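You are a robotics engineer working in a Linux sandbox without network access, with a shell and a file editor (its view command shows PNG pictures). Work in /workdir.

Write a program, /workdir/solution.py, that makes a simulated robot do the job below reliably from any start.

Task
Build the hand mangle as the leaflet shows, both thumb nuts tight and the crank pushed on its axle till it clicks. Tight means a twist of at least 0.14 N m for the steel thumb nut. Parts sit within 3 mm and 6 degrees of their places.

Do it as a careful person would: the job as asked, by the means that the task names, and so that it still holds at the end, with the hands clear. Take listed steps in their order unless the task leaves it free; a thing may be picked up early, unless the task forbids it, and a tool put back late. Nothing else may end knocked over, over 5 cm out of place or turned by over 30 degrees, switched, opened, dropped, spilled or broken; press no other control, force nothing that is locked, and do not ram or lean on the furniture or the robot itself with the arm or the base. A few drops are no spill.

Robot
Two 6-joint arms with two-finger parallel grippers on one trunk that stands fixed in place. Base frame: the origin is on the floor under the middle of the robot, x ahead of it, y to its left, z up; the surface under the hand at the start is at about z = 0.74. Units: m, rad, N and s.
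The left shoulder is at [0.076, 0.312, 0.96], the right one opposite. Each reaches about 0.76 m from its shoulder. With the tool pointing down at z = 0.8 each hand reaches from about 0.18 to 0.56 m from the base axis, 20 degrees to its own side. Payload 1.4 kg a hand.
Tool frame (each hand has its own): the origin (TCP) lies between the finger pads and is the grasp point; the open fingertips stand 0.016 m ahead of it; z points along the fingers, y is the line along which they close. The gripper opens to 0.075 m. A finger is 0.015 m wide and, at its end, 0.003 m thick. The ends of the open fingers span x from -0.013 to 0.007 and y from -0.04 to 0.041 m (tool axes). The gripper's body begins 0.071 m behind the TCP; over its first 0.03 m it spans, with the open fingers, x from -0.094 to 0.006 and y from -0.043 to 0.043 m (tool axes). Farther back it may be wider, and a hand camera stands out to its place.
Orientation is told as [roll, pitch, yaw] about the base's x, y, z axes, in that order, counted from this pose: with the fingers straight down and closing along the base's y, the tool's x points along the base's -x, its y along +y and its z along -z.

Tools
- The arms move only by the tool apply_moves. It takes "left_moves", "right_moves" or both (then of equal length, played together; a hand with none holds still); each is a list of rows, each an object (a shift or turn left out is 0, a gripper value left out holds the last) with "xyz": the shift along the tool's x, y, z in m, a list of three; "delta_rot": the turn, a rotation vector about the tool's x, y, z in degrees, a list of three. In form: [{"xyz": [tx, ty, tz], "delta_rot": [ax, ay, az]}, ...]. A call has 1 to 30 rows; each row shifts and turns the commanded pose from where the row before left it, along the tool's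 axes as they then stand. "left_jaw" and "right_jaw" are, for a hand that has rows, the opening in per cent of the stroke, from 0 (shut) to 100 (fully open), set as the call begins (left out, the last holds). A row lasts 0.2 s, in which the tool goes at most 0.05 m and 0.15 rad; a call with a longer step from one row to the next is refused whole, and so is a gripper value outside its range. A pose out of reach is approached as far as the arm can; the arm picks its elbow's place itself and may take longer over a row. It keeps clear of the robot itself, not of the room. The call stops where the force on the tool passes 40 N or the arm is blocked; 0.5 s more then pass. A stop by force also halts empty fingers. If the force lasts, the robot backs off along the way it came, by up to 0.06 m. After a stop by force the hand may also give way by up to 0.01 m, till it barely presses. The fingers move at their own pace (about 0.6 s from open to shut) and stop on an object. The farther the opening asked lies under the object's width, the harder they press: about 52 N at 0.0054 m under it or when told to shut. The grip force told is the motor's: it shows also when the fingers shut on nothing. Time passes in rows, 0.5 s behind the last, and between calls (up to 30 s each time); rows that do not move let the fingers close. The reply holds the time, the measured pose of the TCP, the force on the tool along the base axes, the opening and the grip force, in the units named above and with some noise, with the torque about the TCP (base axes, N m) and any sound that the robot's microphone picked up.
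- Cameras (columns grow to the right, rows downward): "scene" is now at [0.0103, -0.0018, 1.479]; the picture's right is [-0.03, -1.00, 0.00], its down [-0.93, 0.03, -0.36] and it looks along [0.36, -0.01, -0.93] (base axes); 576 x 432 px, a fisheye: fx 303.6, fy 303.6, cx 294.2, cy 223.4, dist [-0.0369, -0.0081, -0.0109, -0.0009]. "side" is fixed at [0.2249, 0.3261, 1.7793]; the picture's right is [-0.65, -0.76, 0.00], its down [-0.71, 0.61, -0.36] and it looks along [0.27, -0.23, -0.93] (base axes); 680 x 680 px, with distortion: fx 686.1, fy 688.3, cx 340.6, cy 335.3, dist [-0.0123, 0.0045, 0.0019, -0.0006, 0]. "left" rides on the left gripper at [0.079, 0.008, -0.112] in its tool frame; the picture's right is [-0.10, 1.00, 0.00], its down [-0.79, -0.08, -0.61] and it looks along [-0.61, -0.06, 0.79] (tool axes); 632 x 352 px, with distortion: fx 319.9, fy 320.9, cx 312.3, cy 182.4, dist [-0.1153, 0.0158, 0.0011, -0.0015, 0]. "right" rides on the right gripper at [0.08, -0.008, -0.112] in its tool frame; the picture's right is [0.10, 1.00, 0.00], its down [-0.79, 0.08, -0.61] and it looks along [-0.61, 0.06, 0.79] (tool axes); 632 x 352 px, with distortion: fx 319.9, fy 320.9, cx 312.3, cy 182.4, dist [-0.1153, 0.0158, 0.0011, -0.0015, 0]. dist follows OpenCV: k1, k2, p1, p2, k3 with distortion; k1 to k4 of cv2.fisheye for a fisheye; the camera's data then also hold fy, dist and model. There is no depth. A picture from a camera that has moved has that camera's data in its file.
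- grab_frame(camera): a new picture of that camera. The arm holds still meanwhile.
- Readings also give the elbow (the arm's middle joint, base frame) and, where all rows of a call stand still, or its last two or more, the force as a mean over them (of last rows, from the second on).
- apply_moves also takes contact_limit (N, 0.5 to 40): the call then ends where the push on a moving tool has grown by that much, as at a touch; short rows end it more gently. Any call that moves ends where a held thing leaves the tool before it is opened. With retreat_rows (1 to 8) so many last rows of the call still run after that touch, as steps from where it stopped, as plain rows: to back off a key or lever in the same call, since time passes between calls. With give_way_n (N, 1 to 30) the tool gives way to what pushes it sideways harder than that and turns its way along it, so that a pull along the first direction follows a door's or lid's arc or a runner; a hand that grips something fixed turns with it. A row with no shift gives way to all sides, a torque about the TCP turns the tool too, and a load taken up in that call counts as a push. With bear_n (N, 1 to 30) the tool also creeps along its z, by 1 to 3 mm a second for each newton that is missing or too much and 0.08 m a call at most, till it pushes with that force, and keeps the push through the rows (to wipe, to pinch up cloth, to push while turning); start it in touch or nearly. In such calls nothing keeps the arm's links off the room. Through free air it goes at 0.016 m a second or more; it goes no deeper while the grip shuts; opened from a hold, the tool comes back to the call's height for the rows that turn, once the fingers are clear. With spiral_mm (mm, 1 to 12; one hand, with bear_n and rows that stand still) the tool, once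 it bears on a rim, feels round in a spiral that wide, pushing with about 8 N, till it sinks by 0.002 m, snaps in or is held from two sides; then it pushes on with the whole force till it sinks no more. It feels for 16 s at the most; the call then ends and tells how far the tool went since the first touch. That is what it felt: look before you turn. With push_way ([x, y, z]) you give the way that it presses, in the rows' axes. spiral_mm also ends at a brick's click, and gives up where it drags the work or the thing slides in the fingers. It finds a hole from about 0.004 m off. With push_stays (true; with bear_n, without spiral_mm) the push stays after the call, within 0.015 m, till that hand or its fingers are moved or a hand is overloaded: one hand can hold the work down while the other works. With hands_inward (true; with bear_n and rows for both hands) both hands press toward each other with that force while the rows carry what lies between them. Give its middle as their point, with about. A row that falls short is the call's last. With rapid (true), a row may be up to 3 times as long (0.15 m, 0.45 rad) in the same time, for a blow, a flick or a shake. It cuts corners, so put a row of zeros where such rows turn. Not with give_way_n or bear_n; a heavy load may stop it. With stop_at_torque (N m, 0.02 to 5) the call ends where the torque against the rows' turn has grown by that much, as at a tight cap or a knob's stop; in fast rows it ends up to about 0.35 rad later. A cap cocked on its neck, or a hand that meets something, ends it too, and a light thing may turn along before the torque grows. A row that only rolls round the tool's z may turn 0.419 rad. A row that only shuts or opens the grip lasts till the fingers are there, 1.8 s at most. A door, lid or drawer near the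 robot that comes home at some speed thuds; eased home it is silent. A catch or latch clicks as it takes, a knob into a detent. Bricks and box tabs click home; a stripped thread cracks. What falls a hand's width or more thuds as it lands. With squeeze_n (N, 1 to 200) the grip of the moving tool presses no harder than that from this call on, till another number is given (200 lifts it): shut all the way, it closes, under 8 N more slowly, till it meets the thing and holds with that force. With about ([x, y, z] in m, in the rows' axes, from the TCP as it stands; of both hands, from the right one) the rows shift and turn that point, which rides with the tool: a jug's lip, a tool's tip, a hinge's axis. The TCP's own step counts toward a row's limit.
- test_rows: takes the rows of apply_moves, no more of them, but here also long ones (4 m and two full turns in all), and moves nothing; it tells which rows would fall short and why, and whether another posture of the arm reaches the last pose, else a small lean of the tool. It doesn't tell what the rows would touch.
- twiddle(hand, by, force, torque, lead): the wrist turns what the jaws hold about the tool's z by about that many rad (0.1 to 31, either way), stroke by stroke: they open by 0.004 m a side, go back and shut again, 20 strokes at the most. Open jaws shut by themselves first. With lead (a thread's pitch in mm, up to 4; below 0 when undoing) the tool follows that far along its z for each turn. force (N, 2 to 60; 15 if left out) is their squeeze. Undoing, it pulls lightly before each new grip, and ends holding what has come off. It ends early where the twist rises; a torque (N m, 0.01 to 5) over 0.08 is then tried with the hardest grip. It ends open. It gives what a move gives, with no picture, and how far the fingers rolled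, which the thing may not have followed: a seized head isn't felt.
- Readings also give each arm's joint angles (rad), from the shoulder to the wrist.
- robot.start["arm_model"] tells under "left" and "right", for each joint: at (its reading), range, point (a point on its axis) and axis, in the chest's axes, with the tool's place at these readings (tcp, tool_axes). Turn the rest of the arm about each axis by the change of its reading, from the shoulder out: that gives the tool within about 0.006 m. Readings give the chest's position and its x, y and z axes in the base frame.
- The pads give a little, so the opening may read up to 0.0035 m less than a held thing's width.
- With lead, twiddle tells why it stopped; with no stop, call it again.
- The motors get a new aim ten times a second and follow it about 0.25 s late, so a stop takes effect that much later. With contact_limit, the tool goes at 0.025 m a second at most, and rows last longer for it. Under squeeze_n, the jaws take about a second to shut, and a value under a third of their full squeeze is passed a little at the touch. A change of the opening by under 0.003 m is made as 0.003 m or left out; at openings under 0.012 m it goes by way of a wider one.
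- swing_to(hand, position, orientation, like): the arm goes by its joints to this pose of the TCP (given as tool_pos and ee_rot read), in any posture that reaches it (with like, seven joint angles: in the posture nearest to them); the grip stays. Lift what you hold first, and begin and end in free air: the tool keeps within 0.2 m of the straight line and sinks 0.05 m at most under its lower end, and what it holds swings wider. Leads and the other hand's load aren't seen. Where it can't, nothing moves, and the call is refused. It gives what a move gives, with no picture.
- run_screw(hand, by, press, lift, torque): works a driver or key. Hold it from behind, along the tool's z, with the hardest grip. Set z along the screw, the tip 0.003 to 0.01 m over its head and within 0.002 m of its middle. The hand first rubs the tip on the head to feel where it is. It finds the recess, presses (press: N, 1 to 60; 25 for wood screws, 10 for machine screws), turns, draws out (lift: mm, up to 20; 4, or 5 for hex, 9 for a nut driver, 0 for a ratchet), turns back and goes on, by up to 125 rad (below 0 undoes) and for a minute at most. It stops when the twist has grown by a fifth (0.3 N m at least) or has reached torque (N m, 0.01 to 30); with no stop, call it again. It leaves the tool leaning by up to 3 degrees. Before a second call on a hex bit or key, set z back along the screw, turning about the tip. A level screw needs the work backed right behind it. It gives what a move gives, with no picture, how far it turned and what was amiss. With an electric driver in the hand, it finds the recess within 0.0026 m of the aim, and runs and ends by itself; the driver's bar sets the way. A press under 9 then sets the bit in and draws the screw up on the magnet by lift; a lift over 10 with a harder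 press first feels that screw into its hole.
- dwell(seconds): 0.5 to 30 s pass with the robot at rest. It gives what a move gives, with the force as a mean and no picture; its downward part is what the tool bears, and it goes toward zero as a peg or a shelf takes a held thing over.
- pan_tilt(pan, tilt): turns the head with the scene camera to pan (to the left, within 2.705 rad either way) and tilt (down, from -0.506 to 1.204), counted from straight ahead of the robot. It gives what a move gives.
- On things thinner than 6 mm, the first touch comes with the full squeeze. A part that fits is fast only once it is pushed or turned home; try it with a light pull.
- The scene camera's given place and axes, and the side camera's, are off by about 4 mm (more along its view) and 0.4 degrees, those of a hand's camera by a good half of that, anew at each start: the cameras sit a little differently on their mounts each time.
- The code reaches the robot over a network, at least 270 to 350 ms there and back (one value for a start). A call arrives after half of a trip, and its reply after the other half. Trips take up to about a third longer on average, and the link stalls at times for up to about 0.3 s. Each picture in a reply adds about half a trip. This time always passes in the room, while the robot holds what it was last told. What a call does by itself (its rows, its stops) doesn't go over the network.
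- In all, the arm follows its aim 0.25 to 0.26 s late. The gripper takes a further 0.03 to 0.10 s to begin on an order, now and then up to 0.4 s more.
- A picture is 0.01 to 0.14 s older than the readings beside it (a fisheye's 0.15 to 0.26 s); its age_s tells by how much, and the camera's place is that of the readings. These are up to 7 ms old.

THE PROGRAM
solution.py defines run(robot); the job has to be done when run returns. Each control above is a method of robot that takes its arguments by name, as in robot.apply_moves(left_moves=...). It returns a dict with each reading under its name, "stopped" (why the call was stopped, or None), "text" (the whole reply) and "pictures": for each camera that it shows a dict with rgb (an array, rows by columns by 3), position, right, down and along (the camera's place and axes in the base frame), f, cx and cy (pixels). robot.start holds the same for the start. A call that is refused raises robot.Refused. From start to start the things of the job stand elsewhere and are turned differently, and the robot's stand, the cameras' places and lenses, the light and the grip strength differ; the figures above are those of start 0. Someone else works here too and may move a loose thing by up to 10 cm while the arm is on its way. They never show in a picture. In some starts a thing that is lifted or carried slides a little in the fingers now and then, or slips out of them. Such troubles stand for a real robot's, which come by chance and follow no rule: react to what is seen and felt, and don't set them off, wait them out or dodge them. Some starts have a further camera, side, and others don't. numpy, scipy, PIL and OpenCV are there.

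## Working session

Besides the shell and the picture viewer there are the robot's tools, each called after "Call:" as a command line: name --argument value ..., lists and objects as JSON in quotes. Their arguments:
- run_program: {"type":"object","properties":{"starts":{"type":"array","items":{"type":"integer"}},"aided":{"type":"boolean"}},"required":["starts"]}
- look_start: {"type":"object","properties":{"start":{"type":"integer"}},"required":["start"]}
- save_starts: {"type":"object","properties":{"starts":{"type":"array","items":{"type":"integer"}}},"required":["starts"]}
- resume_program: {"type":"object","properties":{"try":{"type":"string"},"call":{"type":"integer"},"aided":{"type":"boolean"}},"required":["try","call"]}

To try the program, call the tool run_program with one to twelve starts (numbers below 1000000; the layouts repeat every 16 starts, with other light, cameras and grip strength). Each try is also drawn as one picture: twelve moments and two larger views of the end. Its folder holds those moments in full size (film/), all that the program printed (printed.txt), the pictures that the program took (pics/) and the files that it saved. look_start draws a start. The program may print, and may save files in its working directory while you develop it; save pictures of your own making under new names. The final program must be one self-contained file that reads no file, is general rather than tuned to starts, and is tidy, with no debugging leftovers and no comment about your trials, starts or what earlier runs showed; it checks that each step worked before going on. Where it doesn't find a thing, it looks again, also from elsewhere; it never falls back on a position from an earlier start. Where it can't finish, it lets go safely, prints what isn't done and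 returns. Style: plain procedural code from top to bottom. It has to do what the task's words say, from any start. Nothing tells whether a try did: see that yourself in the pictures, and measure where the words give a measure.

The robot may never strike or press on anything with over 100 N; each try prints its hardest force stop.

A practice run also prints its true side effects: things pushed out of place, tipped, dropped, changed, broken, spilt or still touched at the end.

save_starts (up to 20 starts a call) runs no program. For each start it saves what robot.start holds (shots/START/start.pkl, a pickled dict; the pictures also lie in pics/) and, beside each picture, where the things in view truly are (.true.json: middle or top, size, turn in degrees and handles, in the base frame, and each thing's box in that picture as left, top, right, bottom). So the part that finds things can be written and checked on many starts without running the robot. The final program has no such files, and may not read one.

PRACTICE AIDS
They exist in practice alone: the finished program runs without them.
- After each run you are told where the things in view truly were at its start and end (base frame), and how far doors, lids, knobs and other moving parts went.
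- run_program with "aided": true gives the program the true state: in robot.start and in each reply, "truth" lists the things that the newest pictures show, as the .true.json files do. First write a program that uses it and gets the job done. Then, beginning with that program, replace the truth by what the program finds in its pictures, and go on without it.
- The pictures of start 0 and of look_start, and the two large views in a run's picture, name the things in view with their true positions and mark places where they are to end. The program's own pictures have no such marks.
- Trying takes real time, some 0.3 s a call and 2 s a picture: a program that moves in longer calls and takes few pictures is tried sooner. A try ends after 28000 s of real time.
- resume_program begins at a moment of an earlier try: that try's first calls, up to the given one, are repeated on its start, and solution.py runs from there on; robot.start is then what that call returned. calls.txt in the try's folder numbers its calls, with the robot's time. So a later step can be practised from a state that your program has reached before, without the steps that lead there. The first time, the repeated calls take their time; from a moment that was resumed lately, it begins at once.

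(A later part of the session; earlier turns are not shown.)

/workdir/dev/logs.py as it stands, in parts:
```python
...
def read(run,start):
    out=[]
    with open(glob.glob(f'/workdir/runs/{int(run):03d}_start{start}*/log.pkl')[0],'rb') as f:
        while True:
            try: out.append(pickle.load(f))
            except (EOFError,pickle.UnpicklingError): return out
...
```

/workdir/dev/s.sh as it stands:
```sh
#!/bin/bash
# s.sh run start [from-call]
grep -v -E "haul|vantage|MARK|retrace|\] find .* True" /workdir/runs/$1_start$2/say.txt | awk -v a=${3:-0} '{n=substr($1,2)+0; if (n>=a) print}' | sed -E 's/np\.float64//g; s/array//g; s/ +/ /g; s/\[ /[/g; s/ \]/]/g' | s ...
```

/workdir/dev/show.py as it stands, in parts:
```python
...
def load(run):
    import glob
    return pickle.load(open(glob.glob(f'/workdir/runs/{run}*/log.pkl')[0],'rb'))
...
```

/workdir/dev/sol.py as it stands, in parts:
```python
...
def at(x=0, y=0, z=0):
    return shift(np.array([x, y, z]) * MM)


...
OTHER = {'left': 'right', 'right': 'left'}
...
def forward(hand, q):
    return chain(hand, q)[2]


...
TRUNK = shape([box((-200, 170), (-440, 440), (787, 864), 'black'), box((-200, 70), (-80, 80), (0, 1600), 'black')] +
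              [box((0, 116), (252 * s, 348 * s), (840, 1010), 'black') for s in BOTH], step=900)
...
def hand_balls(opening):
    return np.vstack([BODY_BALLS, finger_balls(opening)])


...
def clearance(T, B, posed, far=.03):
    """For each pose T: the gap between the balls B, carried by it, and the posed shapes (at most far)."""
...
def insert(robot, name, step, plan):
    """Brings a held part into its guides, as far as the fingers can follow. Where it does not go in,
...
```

```bash
cd /workdir; for s in 16 22 18; do echo "== $s"; dev/s.sh 017 $s | awk '/PLAN 12 /{p=1} p' | grep -v "pick True\|poke\|push\|lined\|STOPPED" | sed -E 's/yaw [-0-9.]+ //; s/ e \[.*//' | cut -c1-135 | head -64; done
```

```text
== 16
[784 2016s] PLAN 12 nut_2 left score 1.21 w 24 drop 0.006500000000000001 lean 10 10
[809 2084s] sink 2.3 [-1. -0.4 7.8] 1.2
[811 2092s] wind -1 roll 1.50 [0.2 1.6 15.6]
[812 2099s] wind 1 roll -1.85 [-2. -0.2 14.7]
[816 2103s] RELEASE nut_2 True 1.0 true [17.6 88.7 164.] tilt 0
[816 2103s] PLAN 13 nut_1 right score -6.00 w 24 drop 0.0 lean 10 10
[816 2103s] STAGE nut_1 [-210.9 -218.1 8.7] up [0. 0. 1.] ('right', 6.9, ([-168., -138., 0.]), ([0., 0., 1.]), 10, 10)
[831 2141s] laid [-168.4 -138.6 8.5] true [-175.9 -140.3 8.] tilt 0
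[831 2141s] PLAN 13 nut_1 right score 1.21 w 24 drop 0.006500000000000001 lean 10 10
[847 2178s] sink 0.5 [0. 0.1 7.] 0.1
[849 2187s] wind -1 roll -1.88 [-1.1 -0.2 14.5]
[850 2194s] wind 1 roll 1.85 [-0.6 -1.5 14.]
[854 2199s] RELEASE nut_1 True 1.0 true [-24.1 -103.7 164.] tilt 0
[864 2231s] stroke 0 3.79 False tq [-3. 4. 3.] F [-2. -0.6 0.] o 24.1 h 5.8 true [-24.1 -103.7 164.] tilt 0
[870 2251s] stroke 0 3.80 False tq [-4. 11. 8.] F [-0.6 -1.3 0.5] o 23.8 h 5.2 true [-24.1 -103.7 164.] tilt 0
[876 2272s] stroke 0 3.80 False tq [-5. 2. 4.] F [-2. -1.2 0.1] o 23.8 h 4.6 true [-24.1 -103.7 164.] tilt 0
[883 2292s] stroke 0 3.79 False tq [0. 3. 6.] F [-2.9 -1.6 0.7] o 24.1 h 4.1 true [-24.1 -103.7 162.] tilt 0
[889 2313s] stroke 0 3.79 False tq [4. -7. 6.] F [-2.9 -2.1 0.1] o 24.3 h 3.5 true [-24.1 -103.7 162.] tilt 0
[895 2333s] stroke 0 3.79 False tq [0. 2. -1.] F [-2.6 -2.1 -0.5] o 24.2 h 2.9 true [-24.1 -103.7 162.] tilt 0
[902 2354s] stroke 0 3.80 False tq [-1. 2. 6.] F [-3.1 -1.5 0.2] o 23.7 h 2.4 true [-24.1 -103.7 160.] tilt 0
[908 2375s] stroke 0 3.79 False tq [2. -2. 4.] F [-1.6 -1.4 -0.1] o 23.9 h 1.8 true [-24.1 -103.7 160.] tilt 0
[914 2395s] stroke 0 3.77 False tq [0. 0. 21.] F [-1. -1.5 -0.4] o 23.9 h 1.2 true [-24.1 -103.7 160.] tilt 0
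[921 2420s] stroke 0 3.80 False tq [0. -1. 14.] F [-1.8 -1.6 0.9] o 23.8 h 0.6 true [-24.1 -103.7 158.] tilt 0
[927 2444s] stroke 0 3.80 False tq [3. -2. 11.] F [-2.4 -2.4 0.] o 23.8 h 0.0 true [-24.1 -103.7 158.] tilt 0
[934 2468s] stroke 0 3.79 False tq [-1. 0. 12.] F [-1.9 -1.8 -0.3] o 23.9 h 0.0 true [-24.1 -103.7 158.] tilt 0
[940 2487s] stroke 1 0.31 False tq [2. 2. 31.] F [-0.3 -0.9 1.1] o 23.4 h 0.7 true [-24.1 -103.7 158.] tilt 0
[945 2507s] stroke 0 3.81 False tq [1. -5. 9.] F [-2.9 -2.5 -0.9] o 23.9 h 0.1 true [-24.1 -103.7 158.] tilt 0
[950 2525s] stroke 1 0.31 False tq [7. -1. 25.] F [-2.1 -2.1 0.9] o 23.4 h 0.0 true [-24.1 -103.7 158.] tilt 0
[956 2546s] stroke 0 3.80 False tq [1. -1. 2.] F [-1.9 -2.2 0.1] o 24.1 h 0.1 true [-24.1 -103.7 158.] tilt 0
[961 2557s] stroke 1 0.01 True tq [-1. 4. 7.] F [0.5 -0.9 -0.3] o 23.9 h 0.1 true [-24.1 -103.7 158.] tilt 0
[965 2562s] TIGHTEN nut_1 True true [-24.1 -103.7 158.] tilt 0
[975 2594s] stroke 0 3.24 False tq [9. 8. 6.] F [-3.2 1.6 -0.1] o 24.1 h 6.0 true [17.6 88.7 164.] tilt 0
[980 2612s] stroke 0 3.25 False tq [10. 17. 4.] F [-1.6 2.8 -0.3] o 23.8 h 5.5 true [17.6 88.7 164.] tilt 0
[985 2630s] stroke 0 3.29 False tq [5. 2. 2.] F [-3.7 1.7 -0.6] o 23.9 h 5.0 true [17.6 88.7 164.] tilt 0
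[991 2649s] stroke 0 3.25 False tq [6. 5. 5.] F [-1.2 1. -0.7] o 24.2 h 4.6 true [17.6 88.7 162.] tilt 0
[996 2667s] stroke 0 3.26 False tq [5. 8. 6.] F [-2.3 1.7 0.3] o 24.2 h 4.1 true [17.6 88.7 162.] tilt 0
[1001 2684s] stroke 0 3.26 False tq [9. 9. 5.] F [-2.8 0.5 -0.3] o 23.9 h 3.6 true [17.6 88.7 162.] tilt 0
[1007 2703s] stroke 0 3.26 False tq [7. 9. 0.] F [-3.3 1.6 0.3] o 23.7 h 3.1 true [17.6 88.7 161.] tilt 0
[1012 2721s] stroke 0 3.26 False tq [6. 5. 3.] F [-2.4 1.5 -0.1] o 24.1 h 2.5 true [17.6 88.7 161.] tilt 0
[1017 2739s] stroke 0 3.25 False tq [2. -1. 2.] F [-1.8 1.1 0.7] o 24.2 h 2.0 true [17.6 88.7 161.] tilt 0
[1023 2758s] stroke 0 3.26 False tq [3. 7. 5.] F [-1.8 1. -0.1] o 24.1 h 1.4 true [17.6 88.7 159.] tilt 0
[1028 2777s] stroke 0 3.26 False tq [2. -7. 10.] F [-2.7 0.8 0.2] o 23.8 h 0.9 true [17.6 88.7 159.] tilt 0
[1033 2798s] stroke 0 3.27 False tq [-1. -1. 15.] F [-1.6 -0.1 0.8] o 23.8 h 0.4 true [17.6 88.7 159.] tilt 0
[1039 2820s] stroke 0 3.26 False tq [3. -2. 14.] F [-3.1 1.3 -0.5] o 23.8 h 0.3 true [17.6 88.7 158.] tilt 0
[1044 2840s] stroke 0 3.26 False tq [5. -5. 15.] F [-3.5 1.1 0.4] o 23.8 h 0.0 true [17.6 88.7 158.] tilt 0
[1049 2858s] stroke 1 0.31 False tq [7. -10. 28.] F [-2. 0. -0.5] o 24.1 h 0.0 true [17.6 88.7 158.] tilt 0
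[1055 2878s] stroke 0 3.28 False tq [2. -3. 6.] F [-4.4 0.8 -0.2] o 24.1 h 0.2 true [17.6 88.7 158.] tilt 0
[1060 2892s] stroke 1 0.10 True tq [3. 1. 6.] F [-0.6 0.1 0.1] o 23.4 h 0.2 true [17.6 88.7 158.] tilt 0
[1064 2897s] TIGHTEN nut_2 True true [17.6 88.7 158.] tilt 0
[1074 2928s] stroke 1 0.31 False tq [6. 2. 25.] F [-1.1 -1.1 0.3] o 23.4 h 1.2 true [-24.1 -103.7 158.] tilt 0
[1079 2948s] stroke 0 3.80 False tq [-2. -1. 7.] F [-2.7 -2.1 -0.5] o 23.9 h 0.6 true [-24.1 -103.7 158.] tilt 0
[1085 2972s] stroke 0 3.81 False tq [1. -2. 7.] F [-2.9 -2. 0.3] o 23.9 h 0.0 true [-24.1 -103.7 158.] tilt 0
[1085 2972s] OUT OF TIME
== 22
[557 1319s] PLAN 12 nut_2 right score -6.00 w 24 drop 0.0 lean 1 0
[557 1319s] STAGE nut_2 [-11.1 -330.5 8.4] up [0. -0. 1.] ('right', 6.3, ([-168., -138., 0.]), ([0., 0., 1.]), 1, 0)
[573 1360s] laid [-169.5 -139.4 8.5] true [-169.3 -139.6 8.] tilt 0
[573 1360s] PLAN 12 nut_2 left score 1.21 w 24 drop 0.006500000000000001 lean 10 10
[598 1426s] sink 4.8 [-1.5 0.8 10.3] 1.7
[605 1439s] sink 4.9 [-1.6 1.3 10.5] 2.1
[615 1458s] sink 0.9 [0.2 -0.3 7.4] 0.4
[617 1467s] wind -1 roll 1.80 [-0.3 1.3 14.9]
[619 1475s] wind 1 roll -1.94 [-0.9 -1.3 14.3]
[623 1479s] RELEASE nut_2 True 1.0 true [17.9 97.3 164.] tilt 0
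[623 1479s] PLAN 13 nut_1 right score 1.20 w 24 drop 0.006500000000000001 lean 10 10
[649 1544s] sink 4.2 [-1.4 -0.9 9.7] 1.7
[659 1563s] sink 4.5 [-0. -1.5 10.1] 1.5
[667 1581s] sink 4.5 [-2.9 -1. 10.] 3.1
[675 1598s] sink 4.8 [1.6 -2.8 10.3] 3.3
[683 1616s] sink 4.7 [-2. 1.2 10.2] 2.4
[694 1638s] sink 4.7 [-1.5 -1.4 10.3] 2.1
[699 1647s] sink 0.6 [-0.5 0.5 7.1] 0.7
[701 1656s] wind -1 roll -1.85 [-0.7 -0.9 14.5]
[702 1663s] wind 1 roll 1.87 [-0. -1.3 13.7]
[706 1667s] RELEASE nut_1 True 1.1 true [-17. -96.4 164.] tilt 0
[716 1700s] stroke 0 3.51 False tq [-6. -5. 6.] F [-2.3 1.8 0.4] o 24.3 h 5.8 true [17.9 97.3 164.] tilt 0
[722 1719s] stroke 0 3.54 False tq [3. 8. 3.] F [-2.5 0.8 -0.1] o 24.0 h 5.2 true [17.9 97.3 164.] tilt 0
[728 1739s] stroke 0 3.52 False tq [2. -2. 8.] F [-1.1 2. 0.5] o 24.0 h 4.7 true [17.9 97.3 164.] tilt 0
[735 1759s] stroke 0 3.51 False tq [-1. 0. 3.] F [-2.7 1.6 0.1] o 24.3 h 4.1 true [17.9 97.3 162.] tilt 0
[741 1778s] stroke 0 3.51 False tq [2. 0. 5.] F [-2. 1.8 0.3] o 24.0 h 3.6 true [17.9 97.3 162.] tilt 0
[747 1798s] stroke 0 3.51 False tq [6. 9. 5.] F [-3.2 1.4 -0.8] o 24.0 h 3.0 true [17.9 97.3 162.] tilt 0
[754 1818s] stroke 0 3.52 False tq [-1. -3. 6.] F [-2.9 1.4 -1.1] o 24.0 h 2.5 true [17.9 97.3 160.] tilt 0
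[760 1838s] stroke 0 3.50 False tq [2. -2. 8.] F [-1.7 1.7 0.5] o 24.3 h 1.9 true [17.9 97.3 160.] tilt 0
[766 1857s] stroke 0 3.52 False tq [-1. -11. 5.] F [-2.6 1.5 -0.6] o 24.0 h 1.3 true [17.9 97.3 160.] tilt 0
[773 1879s] stroke 0 3.52 False tq [1. 0. 12.] F [-3.3 1.5 -0.8] o 24.0 h 0.8 true [17.9 97.3 159.] tilt 0
[779 1897s] stroke 0 1.67 True tq [-3. -2. -9.] F [0.2 -0.3 1.5] o 24.0 h 0.5 true [17.9 97.3 159.] tilt 0
[784 1912s] stroke 1 0.30 False tq [-10. 1. 31.] F [-2.3 0.5 0.2] o 23.4 h 0.5 true [17.9 97.3 159.] tilt 0
[790 1932s] stroke 0 3.52 False tq [-4. -1. 15.] F [-3.5 1.2 -0.2] o 24.3 h 0.2 true [17.9 97.3 158.] tilt 0
[796 1954s] stroke 0 3.53 False tq [0. 2. 11.] F [-2. -0.5 -0.1] o 24.3 h 0.0 true [17.9 97.3 158.] tilt 0
[802 1977s] stroke 0 3.53 False tq [3. -1. 16.] F [-3.3 0.3 -0.2] o 24.3 h 0.0 true [17.9 97.3 158.] tilt 0
[808 1994s] stroke 1 0.32 False tq [6. -8. 7.] F [-0.2 -0.5 0.7] o 23.7 h 0.7 true [17.9 97.3 158.] tilt 0
[813 2014s] stroke 0 3.51 False tq [-2. 0. 16.] F [-2.7 1. -0.2] o 24.3 h 0.1 true [17.9 97.3 158.] tilt 0
[818 2030s] stroke 1 0.33 False tq [3. -3. 7.] F [-2.6 0.4 0.] o 23.7 h 0.1 true [17.9 97.3 158.] tilt 0
[824 2052s] stroke 0 3.51 False tq [-2. -1. 16.] F [-3.3 1.1 1.2] o 24.3 h 0.0 true [17.9 97.3 158.] tilt 0
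[829 2068s] stroke 1 0.32 False tq [-3. -1. 11.] F [-1.4 0.7 0.9] o 23.7 h 0.0 true [17.9 97.3 158.] tilt 0
[834 2088s] stroke 0 3.51 False tq [-2. 1. 17.] F [-2.9 1.6 -0.1] o 24.3 h 0.0 true [17.9 97.3 158.] tilt 0
[840 2105s] stroke 1 0.33 False tq [3. -7. 12.] F [-2.6 -0.1 0.3] o 23.7 h 0.5 true [17.9 97.3 158.] tilt 0
[845 2126s] stroke 0 3.54 False tq [0. -4. 14.] F [-3.7 0.7 -0.2] o 24.3 h 0.0 true [17.9 97.3 158.] tilt 0
[850 2142s] stroke 1 0.32 False tq [7. -6. 11.] F [-1.4 -0.7 1.6] o 23.7 h 0.0 true [17.9 97.3 158.] tilt 0
[856 2163s] stroke 0 3.51 False tq [0. -1. 17.] F [-2.9 0.8 0.] o 24.3 h 0.1 true [17.9 97.3 158.] tilt 0
[861 2174s] stroke 1 0.00 True tq [2. -4. 8.] F [-0.2 1.2 0.7] o 23.7 h 0.1 true [17.9 97.3 158.] tilt 0
[865 2179s] TIGHTEN nut_2 True true [17.9 97.3 158.] tilt 0
[877 2217s] stroke 0 3.80 False tq [-2. 2. 5.] F [-1.4 -1.1 -0.1] o 24.0 h 5.9 true [-18. -96.5 164.] tilt 0
[884 2238s] stroke 0 3.81 False tq [1. -7. 4.] F [-2.7 -1.2 -0.3] o 24.3 h 5.3 true [-18. -96.5 164.] tilt 0
[891 2259s] stroke 0 3.80 False tq [-8. 8. 4.] F [-1.1 -1.3 0.8] o 24.0 h 4.7 true [-18. -96.5 164.] tilt 0
[898 2280s] stroke 0 3.79 False tq [9. -7. 7.] F [-2.6 -2. -0.8] o 24.0 h 4.2 true [-17. -96.4 162.] tilt 0
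[904 2301s] stroke 0 3.79 False tq [4. -10. 8.] F [-3. -2.6 -0.3] o 24.0 h 3.6 true [-17. -96.4 162.] tilt 0
[910 2321s] stroke 0 3.79 False tq [8. -12. 4.] F [-3.5 -2.8 -0.9] o 24.3 h 3.0 true [-17. -96.4 162.] tilt 0
[918 2343s] stroke 0 3.80 False tq [2. -3. 6.] F [-2. -0.6 0.2] o 24.3 h 2.4 true [-17. -96.4 160.] tilt 0
[924 2363s] stroke 0 3.79 False tq [-6. 10. 5.] F [-1.8 -1.6 0.5] o 24.0 h 1.8 true [-17. -96.4 160.] tilt 0
[930 2384s] stroke 0 3.79 False tq [-2. 1. 18.] F [-2.4 -1. 0.2] o 24.3 h 1.2 true [-17. -96.4 160.] tilt 0
[937 2408s] stroke 0 3.78 False tq [2. -1. 17.] F [-1.9 -2.1 -0.1] o 24.3 h 0.7 true [-17. -96.4 158.] tilt 0
[943 2431s] stroke 0 3.78 False tq [4. -4. 21.] F [-2.8 -2.3 0.] o 24.3 h 0.1 true [-17. -96.4 158.] tilt 0
[949 2446s] stroke 0 0.07 True tq [0. -1. -7.] F [-1.6 -1.5 -1.8] o 24.0 h 0.1 true [-17. -96.4 158.] tilt 0
[955 2463s] stroke 1 0.30 False tq [5. 6. 37.] F [-0.8 -1.3 0.4] o 24.0 h 0.3 true [-18. -96.5 158.] tilt 0
[960 2482s] stroke 0 3.79 False tq [-1. 1. 25.] F [-2.1 -2. -0.9] o 24.0 h 0.0 true [-18. -96.5 158.] tilt 0
[965 2500s] stroke 1 0.21 True tq [2. 1. 2.] F [0. 1.1 0.2] o 23.4 h 0.0 true [-18. -96.5 158.] tilt 0
[969 2504s] TIGHTEN nut_1 True true [-18. -96.5 158.] tilt 0
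== 18
[931 2266s] PLAN 12 nut_2 left score -5.94 w 24 drop 0.006500000000000001 lean 20 20
[931 2266s] STAGE nut_2 [-201.3 -170.4 8.6] up [-0. -0. 1.] ('left', 6.4, ([-168., -138., 0.]), ([0., 0., 1.]), 10, 10)
[940 2299s] Stopped in lay_down stopped in row 15 (left hand): the held thing left the tool
[941 2300s] freed
[1048 2643s] find nut_2 False False None
[1048 2643s] PLAN 12 nut_1 right score -6.00 w 24 drop 0.0 lean 0 0
[1048 2643s] STAGE nut_1 [55.4 -200.4 8.6] up [-0. 0. 1.] ('right', 6.3, ([-136., -138., 0.]), ([0., 0., 1.]), 0, 0)
[1064 2682s] laid [-134.8 -134.2 8.5] true [-133.8 -133.8 8.] tilt 0
[1169 3022s] find nut_2 False False None
[1169 3022s] PLAN 12 nut_1 left score 1.21 w 24 drop 0.006500000000000001 lean 10 10
[1193 3088s] sink 2.0 [-0.3 0.6 7.5] 0.7
[1195 3097s] wind -1 roll 1.83 [-0.9 1.5 15.3]
[1196 3104s] wind 1 roll -1.94 [-1.6 -0.5 14.7]
[1200 3109s] RELEASE nut_1 True 1.0 true [17.9 97.3 164.] tilt 0
[1306 3460s] find nut_2 False False None
[1393 3748s] OUT OF TIME
```

```bash
cd /workdir/runs/017_start22; ls; cat printed.txt | head -20; tail -3 calls.txt; cd /workdir/dev; cat > /tmp/a.py <<'E'
import sys; sys.path.insert(0,'/workdir/dev')
import logs,sol,numpy as np
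for s in (22,16):
  L=logs.read(17,s)
  for r in L:
    if r['kind']=='picture' and r['call']>700 and r['reply'].get('truth'):
        print(s,r['call'],[(round(t['centre'][1],2),round(t['centre'][2],4),t['yaw']) for t in r['reply']['truth'] if 'nut' in t['name']])
    if r['kind']=='move' and r['reply']['stopped'] and r['call']>700: print(r['call'],r['reply']['stopped'][:150])
print([t for t in r0['reply']['truth'] if 'nut' in t['name']] if (r0:=[r for r in L if r['kind']=='picture'][-1]) else 0)
E
python3 /tmp/a.py | uniq -f2 | cut -c1-400
```

```text
calls.txt
film
film.png
log.pkl
pics
printed.txt
say.txt
solution.py
solution.py:2769: RuntimeWarning: invalid value encountered in arccos
  return round(np.degrees(np.arccos(-T[2, 2])))
time up 14
981 2540.8 s apply_moves
982 2551.4 s apply_moves
983 2552.6 s apply_moves
22 706 [(0.12, 0.915, -131.0), (-0.07, 0.915, 60.0)]
22 729 [(0.12, 0.913, -15.0), (-0.07, 0.915, 60.0)]
22 748 [(0.12, 0.911, 101.0), (-0.07, 0.915, 60.0)]
22 767 [(0.12, 0.91, -142.0), (-0.07, 0.915, 60.0)]
777 stopped in row 16 (left hand): the torque grew by the amount asked; the commanded pose is now the measured one
22 785 [(0.12, 0.909, 87.0), (-0.07, 0.915, 60.0)]
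22 803 [(0.12, 0.909, 86.0), (-0.07, 0.915, 60.0)]
22 819 [(0.12, 0.909, 83.0), (-0.07, 0.915, 60.0)]
859 stopped in row 5 (left hand): the torque grew by the amount asked; the commanded pose is now the measured one
22 865 [(0.12, 0.909, 83.0), (-0.07, 0.915, 60.0)]
22 892 [(0.12, 0.909, 83.0), (-0.07, 0.913, 128.0)]
22 911 [(0.12, 0.909, 83.0), (-0.07, 0.911, -158.0)]
22 931 [(0.12, 0.909, 83.0), (-0.07, 0.909, -76.0)]
947 stopped in row 4 (right hand): the torque grew by the amount asked; the commanded pose is now the measured one
22 950 [(0.12, 0.909, 83.0), (-0.07, 0.909, -79.0)]
963 stopped in row 22 (right hand): the torque grew by the amount asked; the commanded pose is now the measured one
22 969 [(0.12, 0.909, 83.0), (-0.07, 0.909, -84.0)]
16 701 [(-0.17, 0.759, 174.0), (-0.13, 0.759, -76.0)]
16 796 [(-0.17, 0.759, 174.0), (0.12, 0.945, -18.0)]
16 801 [(-0.17, 0.759, 174.0), (0.12, 0.925, -18.0)]
16 805 [(-0.17, 0.759, 174.0), (0.12, 0.925, -19.0)]
16 816 [(-0.17, 0.759, 174.0), (0.12, 0.915, 152.0)]
16 825 [(-0.09, 0.796, -126.0), (0.12, 0.915, 152.0)]
16 831 [(-0.09, 0.759, -126.0), (0.12, 0.915, 152.0)]
16 841 [(-0.07, 0.945, -156.0), (0.12, 0.915, 152.0)]
16 845 [(-0.07, 0.926, -156.0), (0.12, 0.915, 152.0)]
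16 854 [(-0.07, 0.915, -12.0), (0.12, 0.915, 152.0)]
16 877 [(-0.07, 0.913, 60.0), (0.12, 0.915, 151.0)]
16 896 [(-0.07, 0.911, 132.0), (0.12, 0.915, 151.0)]
16 915 [(-0.07, 0.909, -145.0), (0.12, 0.915, 151.0)]
16 935 [(-0.07, 0.909, -149.0), (0.12, 0.915, 151.0)]
16 951 [(-0.07, 0.909, -152.0), (0.12, 0.915, 151.0)]
959 stopped in row 4 (right hand): the torque grew by the amount asked; the commanded pose is now the measured one
16 965 [(-0.07, 0.909, -152.0), (0.12, 0.915, 151.0)]
16 986 [(-0.07, 0.909, -152.0), (0.12, 0.913, -48.0)]
16 1002 [(-0.07, 0.909, -152.0), (0.12, 0.912, 112.0)]
16 1018 [(-0.07, 0.909, -152.0), (0.12, 0.91, -87.0)]
16 1034 [(-0.07, 0.909, -152.0), (0.12, 0.909, -13.0)]
16 1050 [(-0.07, 0.909, -152.0), (0.12, 0.909, -19.0)]
1058 stopped in row 12 (left hand): the torque grew by the amount asked; the commanded pose is now the measured one
16 1064 [(-0.07, 0.909, -152.0), (0.12, 0.909, -19.0)]
[{'name': 'steel thumb nut', 'centre': [0.397, -0.067, 0.909], 'size': [0.025, 0.025, 0.017], 'yaw': -152.0, 'tilt': 0, 'foot_top_z': [0.901, 0.918]}, {'name': 'steel thumb nut', 'centre': [0.452, 0.122, 0.909], 'size': [0.025, 0.025, 0.017], 'yaw': -19.0, 'tilt': 0, 'foot_top_z': [0.901, 0.918]}]
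```

```bash
cd /workdir; for s in 22 16 18; do echo "== $s"; dev/s.sh 017 $s | awk '/PLAN 11 /{p=1} p' | grep -E "lined|sink|RELEASE" | sed -E 's/yaw [-0-9.]+ //' | cut -c1-165 | head -64; done; grep -h vantage runs/017_start22/say.txt | tail -5
```

```text
== 22
[547 1304s] lined [-0.1 0.2 31.1] 0.7 [0.62, 0.92] true [0. -0.1 173.] tilt 1 e [-0.1 0.5 0.1]
[552 1314s] sink 0.5 [-0.1 0.7 0.5] 0.7
[557 1319s] RELEASE bar True 0.7 true [1. 0. 142.] tilt 1 e [-0.4 0.3 0.3]
[596 1421s] lined [-0.2 0.1 16.5] 0.3 [0.84, 0.63] true [16.9 97.2 173.] tilt 0 e [0.1 0.2 1.]
[598 1426s] sink 4.8 [-1.5 0.8 10.3] 1.7
[603 1434s] lined [0.9 0. 0.] [1.2 0.3 17.1] 1.3 [0.85, 0.69] true [18.9 97.4 174.] tilt 0 e [-0.4 0.1 0.6]
[605 1439s] sink 4.9 [-1.6 1.3 10.5] 2.1
[614 1454s] lined [0. -1.2 0.] [0.2 -0.3 17.3] 0.4 [0.82, 0.61] true [17.9 97.3 175.] tilt 0 e [-0.4 -0.4 -0.2]
[615 1458s] sink 0.9 [0.2 -0.3 7.4] 0.4
[623 1479s] RELEASE nut_2 True 1.0 true [17.9 97.3 164.] tilt 0 e [-0.5 -0.7 -0.4]
[647 1538s] lined [0.4 0.7 19.1] 0.8 [0.85, 0.59] true [-17. -96.4 176.] tilt 0 e [-0.2 0.2 0.6]
[649 1544s] sink 4.2 [-1.4 -0.9 9.7] 1.7
[657 1557s] lined [-0.3 -0.6 0.] [-0. -0.3 17.1] 0.4 [0.81, 0.47] true [-17.9 -97.5 174.] tilt 0 e [0.4 0.2 0.6]
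[659 1563s] sink 4.5 [-0. -1.5 10.1] 1.5
[665 1575s] lined [-1.5 0. 0.] [-1.5 -0.4 17.5] 1.6 [0.8, 0.58] true [-18.9 -97.6 175.] tilt 0 e [0.1 0.4 0.]
[667 1581s] sink 4.5 [-2.9 -1. 10.] 3.1
[673 1592s] lined [1.2 -0.9 0.] [1.6 -0.9 18.] 1.8 [0.84, 0.51] true [-15.8 -98.3 175.] tilt 0 e [-0.1 0.7 0.5]
[675 1598s] sink 4.8 [1.6 -2.8 10.3] 3.3
[681 1610s] lined [-0.6 1.5 0.] [-0.9 1.5 17.8] 1.8 [0.82, 0.48] true [-18.1 -95.5 175.] tilt 1 e [-0. 0.2 0.3]
[683 1616s] sink 4.7 [-2. 1.2 10.2] 2.4
[692 1633s] lined [-0.3 -1.8 0.] [-0.4 -1.5 16.3] 1.6 [0.83, 0.6] true [-17.8 -98.5 174.] tilt 1 e [0.1 0.1 -0.2]
[694 1638s] sink 4.7 [-1.5 -1.4 10.3] 2.1
[698 1643s] lined [1.5 1.2 0.] [1.7 1. 15.] 2.1 [0.8, 0.5] true [-16. -96.3 172.] tilt 1 e [0.4 0.4 0.5]
[699 1647s] sink 0.6 [-0.5 0.5 7.1] 0.7
[706 1667s] RELEASE nut_1 True 1.1 true [-17. -96.4 164.] tilt 0 e [0.1 -1.2 -0.9]
== 16
[773 1999s] lined [0.1 0.6 30.3] 0.8 [0.91, 0.86] true [-2.8 -6.9 172.] tilt 0 e [2.9 7.6 0.3]
[779 2012s] sink 1.2 [0.8 -0. 0.3] 1.1
[784 2016s] RELEASE bar True 1.6 true [-3.8 -7. 143.] tilt 2 e [3. 7.8 -0.3]
[806 2076s] lined [-0.5 -0.4 17.8] 0.7 [0.82, 0.55] true [17.7 87.7 174.] tilt 0 e [-0.8 9. 1.3]
[809 2084s] sink 2.3 [-1. -0.4 7.8] 1.2
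[816 2103s] RELEASE nut_2 True 1.0 true [17.6 88.7 164.] tilt 0 e [-0.6 8. -0.]
[846 2174s] lined [0.8 0.1 17.5] 0.8 [0.83, 0.58] true [-23.1 -103.6 175.] tilt 0 e [6.3 6.6 -0.]
[847 2178s] sink 0.5 [0. 0.1 7.] 0.1
[854 2199s] RELEASE nut_1 True 1.0 true [-24.1 -103.7 164.] tilt 0 e [6.7 6.1 -0.6]
== 18
[920 2248s] lined [0.1 1.1 30.2] 1.2 [0.92, 0.75] true [0.9 1. 172.] tilt 0 e [-0.8 0.2 0.2]
[926 2261s] sink -2.0 [0.7 1.5 -2.] 1.7
[931 2266s] RELEASE bar True 1.3 true [1. 0. 141.] tilt 0 e [-0.7 -0. 1.2]
[1190 3080s] lined [-0. 0.7 17.6] 0.8 [0.85, 0.48] true [17.9 97.3 174.] tilt 0 e [-0.6 0.2 1.1]
[1193 3088s] sink 2.0 [-0.3 0.6 7.5] 0.7
[1200 3109s] RELEASE nut_1 True 1.0 true [17.9 97.3 164.] tilt 0 e [-0.8 -0.6 0.]
[481 1159s]  vantage right 14.6
[507 1218s]  vantage left 14.6
[533 1275s]  vantage right 16.4
[582 1392s]  vantage right 13.8
[631 1505s]  vantage left 13.8
```

```bash
cd /workdir/dev; grep -h SHORT ../runs/017_start*/say.txt | cut -c1-170 | head -20; cat > /tmp/c.py <<'E'
import sys; sys.path.insert(0,'/workdir/dev')
import sol,numpy as np,pickle,warnings
from sol import *
np.set_printoptions(precision=2,suppress=True,linewidth=200)
C=pickle.load(open('/tmp/calls.pkl','rb'))
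B=hand_balls(0)
for c in C:
    if c.get('short'):
        T=forward(c['h'],c['q']);A=forward(c['h'],c['qs'][0])
        print(c['s'],c['call'],c['h'][0],len(c['rows']),'q',c['q'],'p',(T[:3,3]*1e3).round(),'z',T[:3,2],'x',T[:3,0],'gap',(clearance(T,B,[(TRUNK,at())],.2)*1e3).round(),'other',(forward(OTHER[c['h']],c['oq'])[:3,3]*1e3).round())
gaps=[(float(clearance(forward(c['h'],c['q']),B,[(TRUNK,at())],.2)),c['s'],c['call']) for c in C if 'q' in c and not c['short']]
print([(round(g*1e3),s,k) for g,s,k in sorted(gaps)[:40]])
E
python3 /tmp/c.py | sed 's/\. / /g; s/  */ /g'
```

```text
[746 1930s] SHORT right hand out of reach, approached as far as the arm can: row 1 (row 1: the arm would meet the robot's body; short by 0.006 m and 0.017 rad)
[431 1031s] SHORT right hand out of reach, approached as far as the arm can: row 2 (row 2: the arm would meet the robot's body; short by 0.007 m and 0.07 rad)
[435 1036s] SHORT right hand out of reach, approached as far as the arm can: row 1 (row 1: the arm would meet the robot's body; short by 0.012 m and 0.017 rad)
[437 1039s] SHORT right hand out of reach, approached as far as the arm can: row 1 (row 1: the arm would meet the robot's body; short by 0.007 m and 0.07 rad)
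[441 1044s] SHORT right hand out of reach, approached as far as the arm can: row 1 (row 1: the arm would meet the robot's body; short by 0.012 m and 0.017 rad)
[443 1046s] SHORT right hand out of reach, approached as far as the arm can: row 1 (row 1: the arm would meet the robot's body; short by 0.009 m and 0.07 rad)
[447 1051s] SHORT right hand out of reach, approached as far as the arm can: row 1 (row 1: the arm would meet the robot's body; short by 0.011 m and 0.017 rad)
[502 1193s] SHORT right hand out of reach, approached as far as the arm can: row 10 (row 10: the arm would meet the robot's body; short by 0.004 m and 0.122 rad)
[510 1206s] SHORT right hand out of reach, approached as far as the arm can: row 5 (row 5: the arm would meet the robot's body; short by 0.003 m and 0.105 rad)
[514 1212s] SHORT right hand out of reach, approached as far as the arm can: row 1 (row 1: the arm would meet the robot's body; short by 0.011 m and 0.017 rad)
[519 1220s] SHORT right hand out of reach, approached as far as the arm can: row 6 (row 6: the arm would meet the robot's body; short by 0.007 m and 0.122 rad)
[523 1225s] SHORT right hand out of reach, approached as far as the arm can: row 1 (row 1: the arm would meet the robot's body; short by 0.009 m and 0.017 rad)
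[534 1256s] SHORT right hand out of reach, approached as far as the arm can: row 6 (row 6: the arm would meet the robot's body; short by 0.003 m and 0.07 rad)
[538 1262s] SHORT right hand out of reach, approached as far as the arm can: row 1 (row 1: the arm would meet the robot's body; short by 0.01 m and 0.017 rad)
16 746 r 12 q [ 1.07 0.43 2.04 0.31 1.41 -0.32] p [228 36 807.] z [ 0.03 0.39 -0.92] x [-0.14 -0.91 -0.39] gap 10.0 other [ 300 520 1007.]
17 431 r 15 q [ 0.36 -0.07 2.62 0.58 1.54 0.4 ] p [ 192 -225 814.] z [-0 0.04 -1 ] x [-1 0.03 0 ] gap 0.0 other [ 301 518 1012.]
17 435 r 15 q [ 0.36 -0.07 2.62 0.58 1.53 0.38] p [ 192 -226 814.] z [-0 0.04 -1 ] x [-1 0.02 0 ] gap -2.0 other [ 300 518 1012.]
17 437 r 16 q [ 0.37 -0.07 2.62 0.58 1.53 0.39] p [ 192 -225 814.] z [-0 0.04 -1 ] x [-1 0.02 0 ] gap -1.0 other [ 300 518 1012.]
17 441 r 15 q [ 0.37 -0.07 2.62 0.58 1.53 0.39] p [ 192 -225 814.] z [-0 0.04 -1 ] x [-1 0.02 0 ] gap -1.0 other [ 300 518 1012.]
17 443 r 13 q [ 0.37 -0.07 2.62 0.58 1.53 0.39] p [ 192 -225 814.] z [-0 0.04 -1 ] x [-1 0.02 0 ] gap -1.0 other [ 300 518 1012.]
17 447 r 15 q [ 0.37 -0.07 2.62 0.58 1.53 0.39] p [ 192 -225 814.] z [-0 0.04 -1 ] x [-1 0.02 0 ] gap -1.0 other [ 300 518 1012.]
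17 502 r 22 q [ 0.54 -0.42 2.36 1.2 1.56 -0.2 ] p [ 167 -245 929.] z [ 0 0.01 -1 ] x [-0.74 -0.67 -0.01] gap 13.0 other [ 301 521 1010.]
17 510 r 20 q [ 0.66 -0.26 2.61 0.56 1.75 -0.2 ] p [ 226 -220 846.] z [ 0.29 -0 -0.96] x [-0.64 -0.75 -0.19] gap -2.0 other [ 302 522 1010.]
17 514 r 15 q [ 0.66 -0.26 2.61 0.56 1.75 -0.19] p [ 224 -220 845.] z [ 0.28 -0 -0.96] x [-0.65 -0.74 -0.19] gap -4.0 other [ 302 522 1011.]
17 519 r 18 q [ 0.68 -0.27 2.57 0.62 1.71 -0.16] p [ 220 -210 854.] z [ 0.25 0.03 -0.97] x [-0.65 -0.73 -0.19] gap -5.0 other [ 302 523 1011.]
17 523 r 15 q [ 0.68 -0.28 2.57 0.63 1.71 -0.16] p [ 219 -210 856.] z [ 0.25 0.03 -0.97] x [-0.66 -0.73 -0.19] gap -6.0 other [ 302 523 1011.]
17 534 r 18 q [ 0.64 -0.22 2.62 0.52 1.7 -0.14] p [ 221 -213 836.] z [ 0.25 0.03 -0.97] x [-0.7 -0.69 -0.2 ] gap -7.0 other [ 299 518 1015.]
17 538 r 15 q [ 0.64 -0.22 2.62 0.52 1.69 -0.13] p [ 221 -213 835.] z [ 0.24 0.03 -0.97] x [-0.71 -0.68 -0.2 ] gap -8.0 other [ 299 518 1016.]
[(-10, 30, 707), (-8, 17, 536), (-8, 17, 537), (-6, 18, 84), (-5, 17, 522), (-5, 17, 521), (-4, 17, 513), (-3, 17, 512), (-2, 17, 434), (-1, 17, 433), (-1, 17, 439), (-1, 17, 440), (-1, 17, 445), (-1, 17, 446), (-1, 30, 316), (-1, 16, 836), (0, 16, 835), (0, 16, 511), (1, 16, 514), (1, 16, 513), (2, 18, 619), (2, 22, 109), (3, 24, 923), (3, 17, 64), (4, 30, 1121), (5, 30, 318), (5, 18, 860), (5, 24, 718), (5, 30, 319), (5, 18, 861), (5, 24, 719), (5, 17, 63), (5, 18, 204), (5, 24, 717), (6, 18, 859), (6, 16, 515), (6, 21, 87), (6, 24, 716), (6, 18, 611), (6, 18, 620)]
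```

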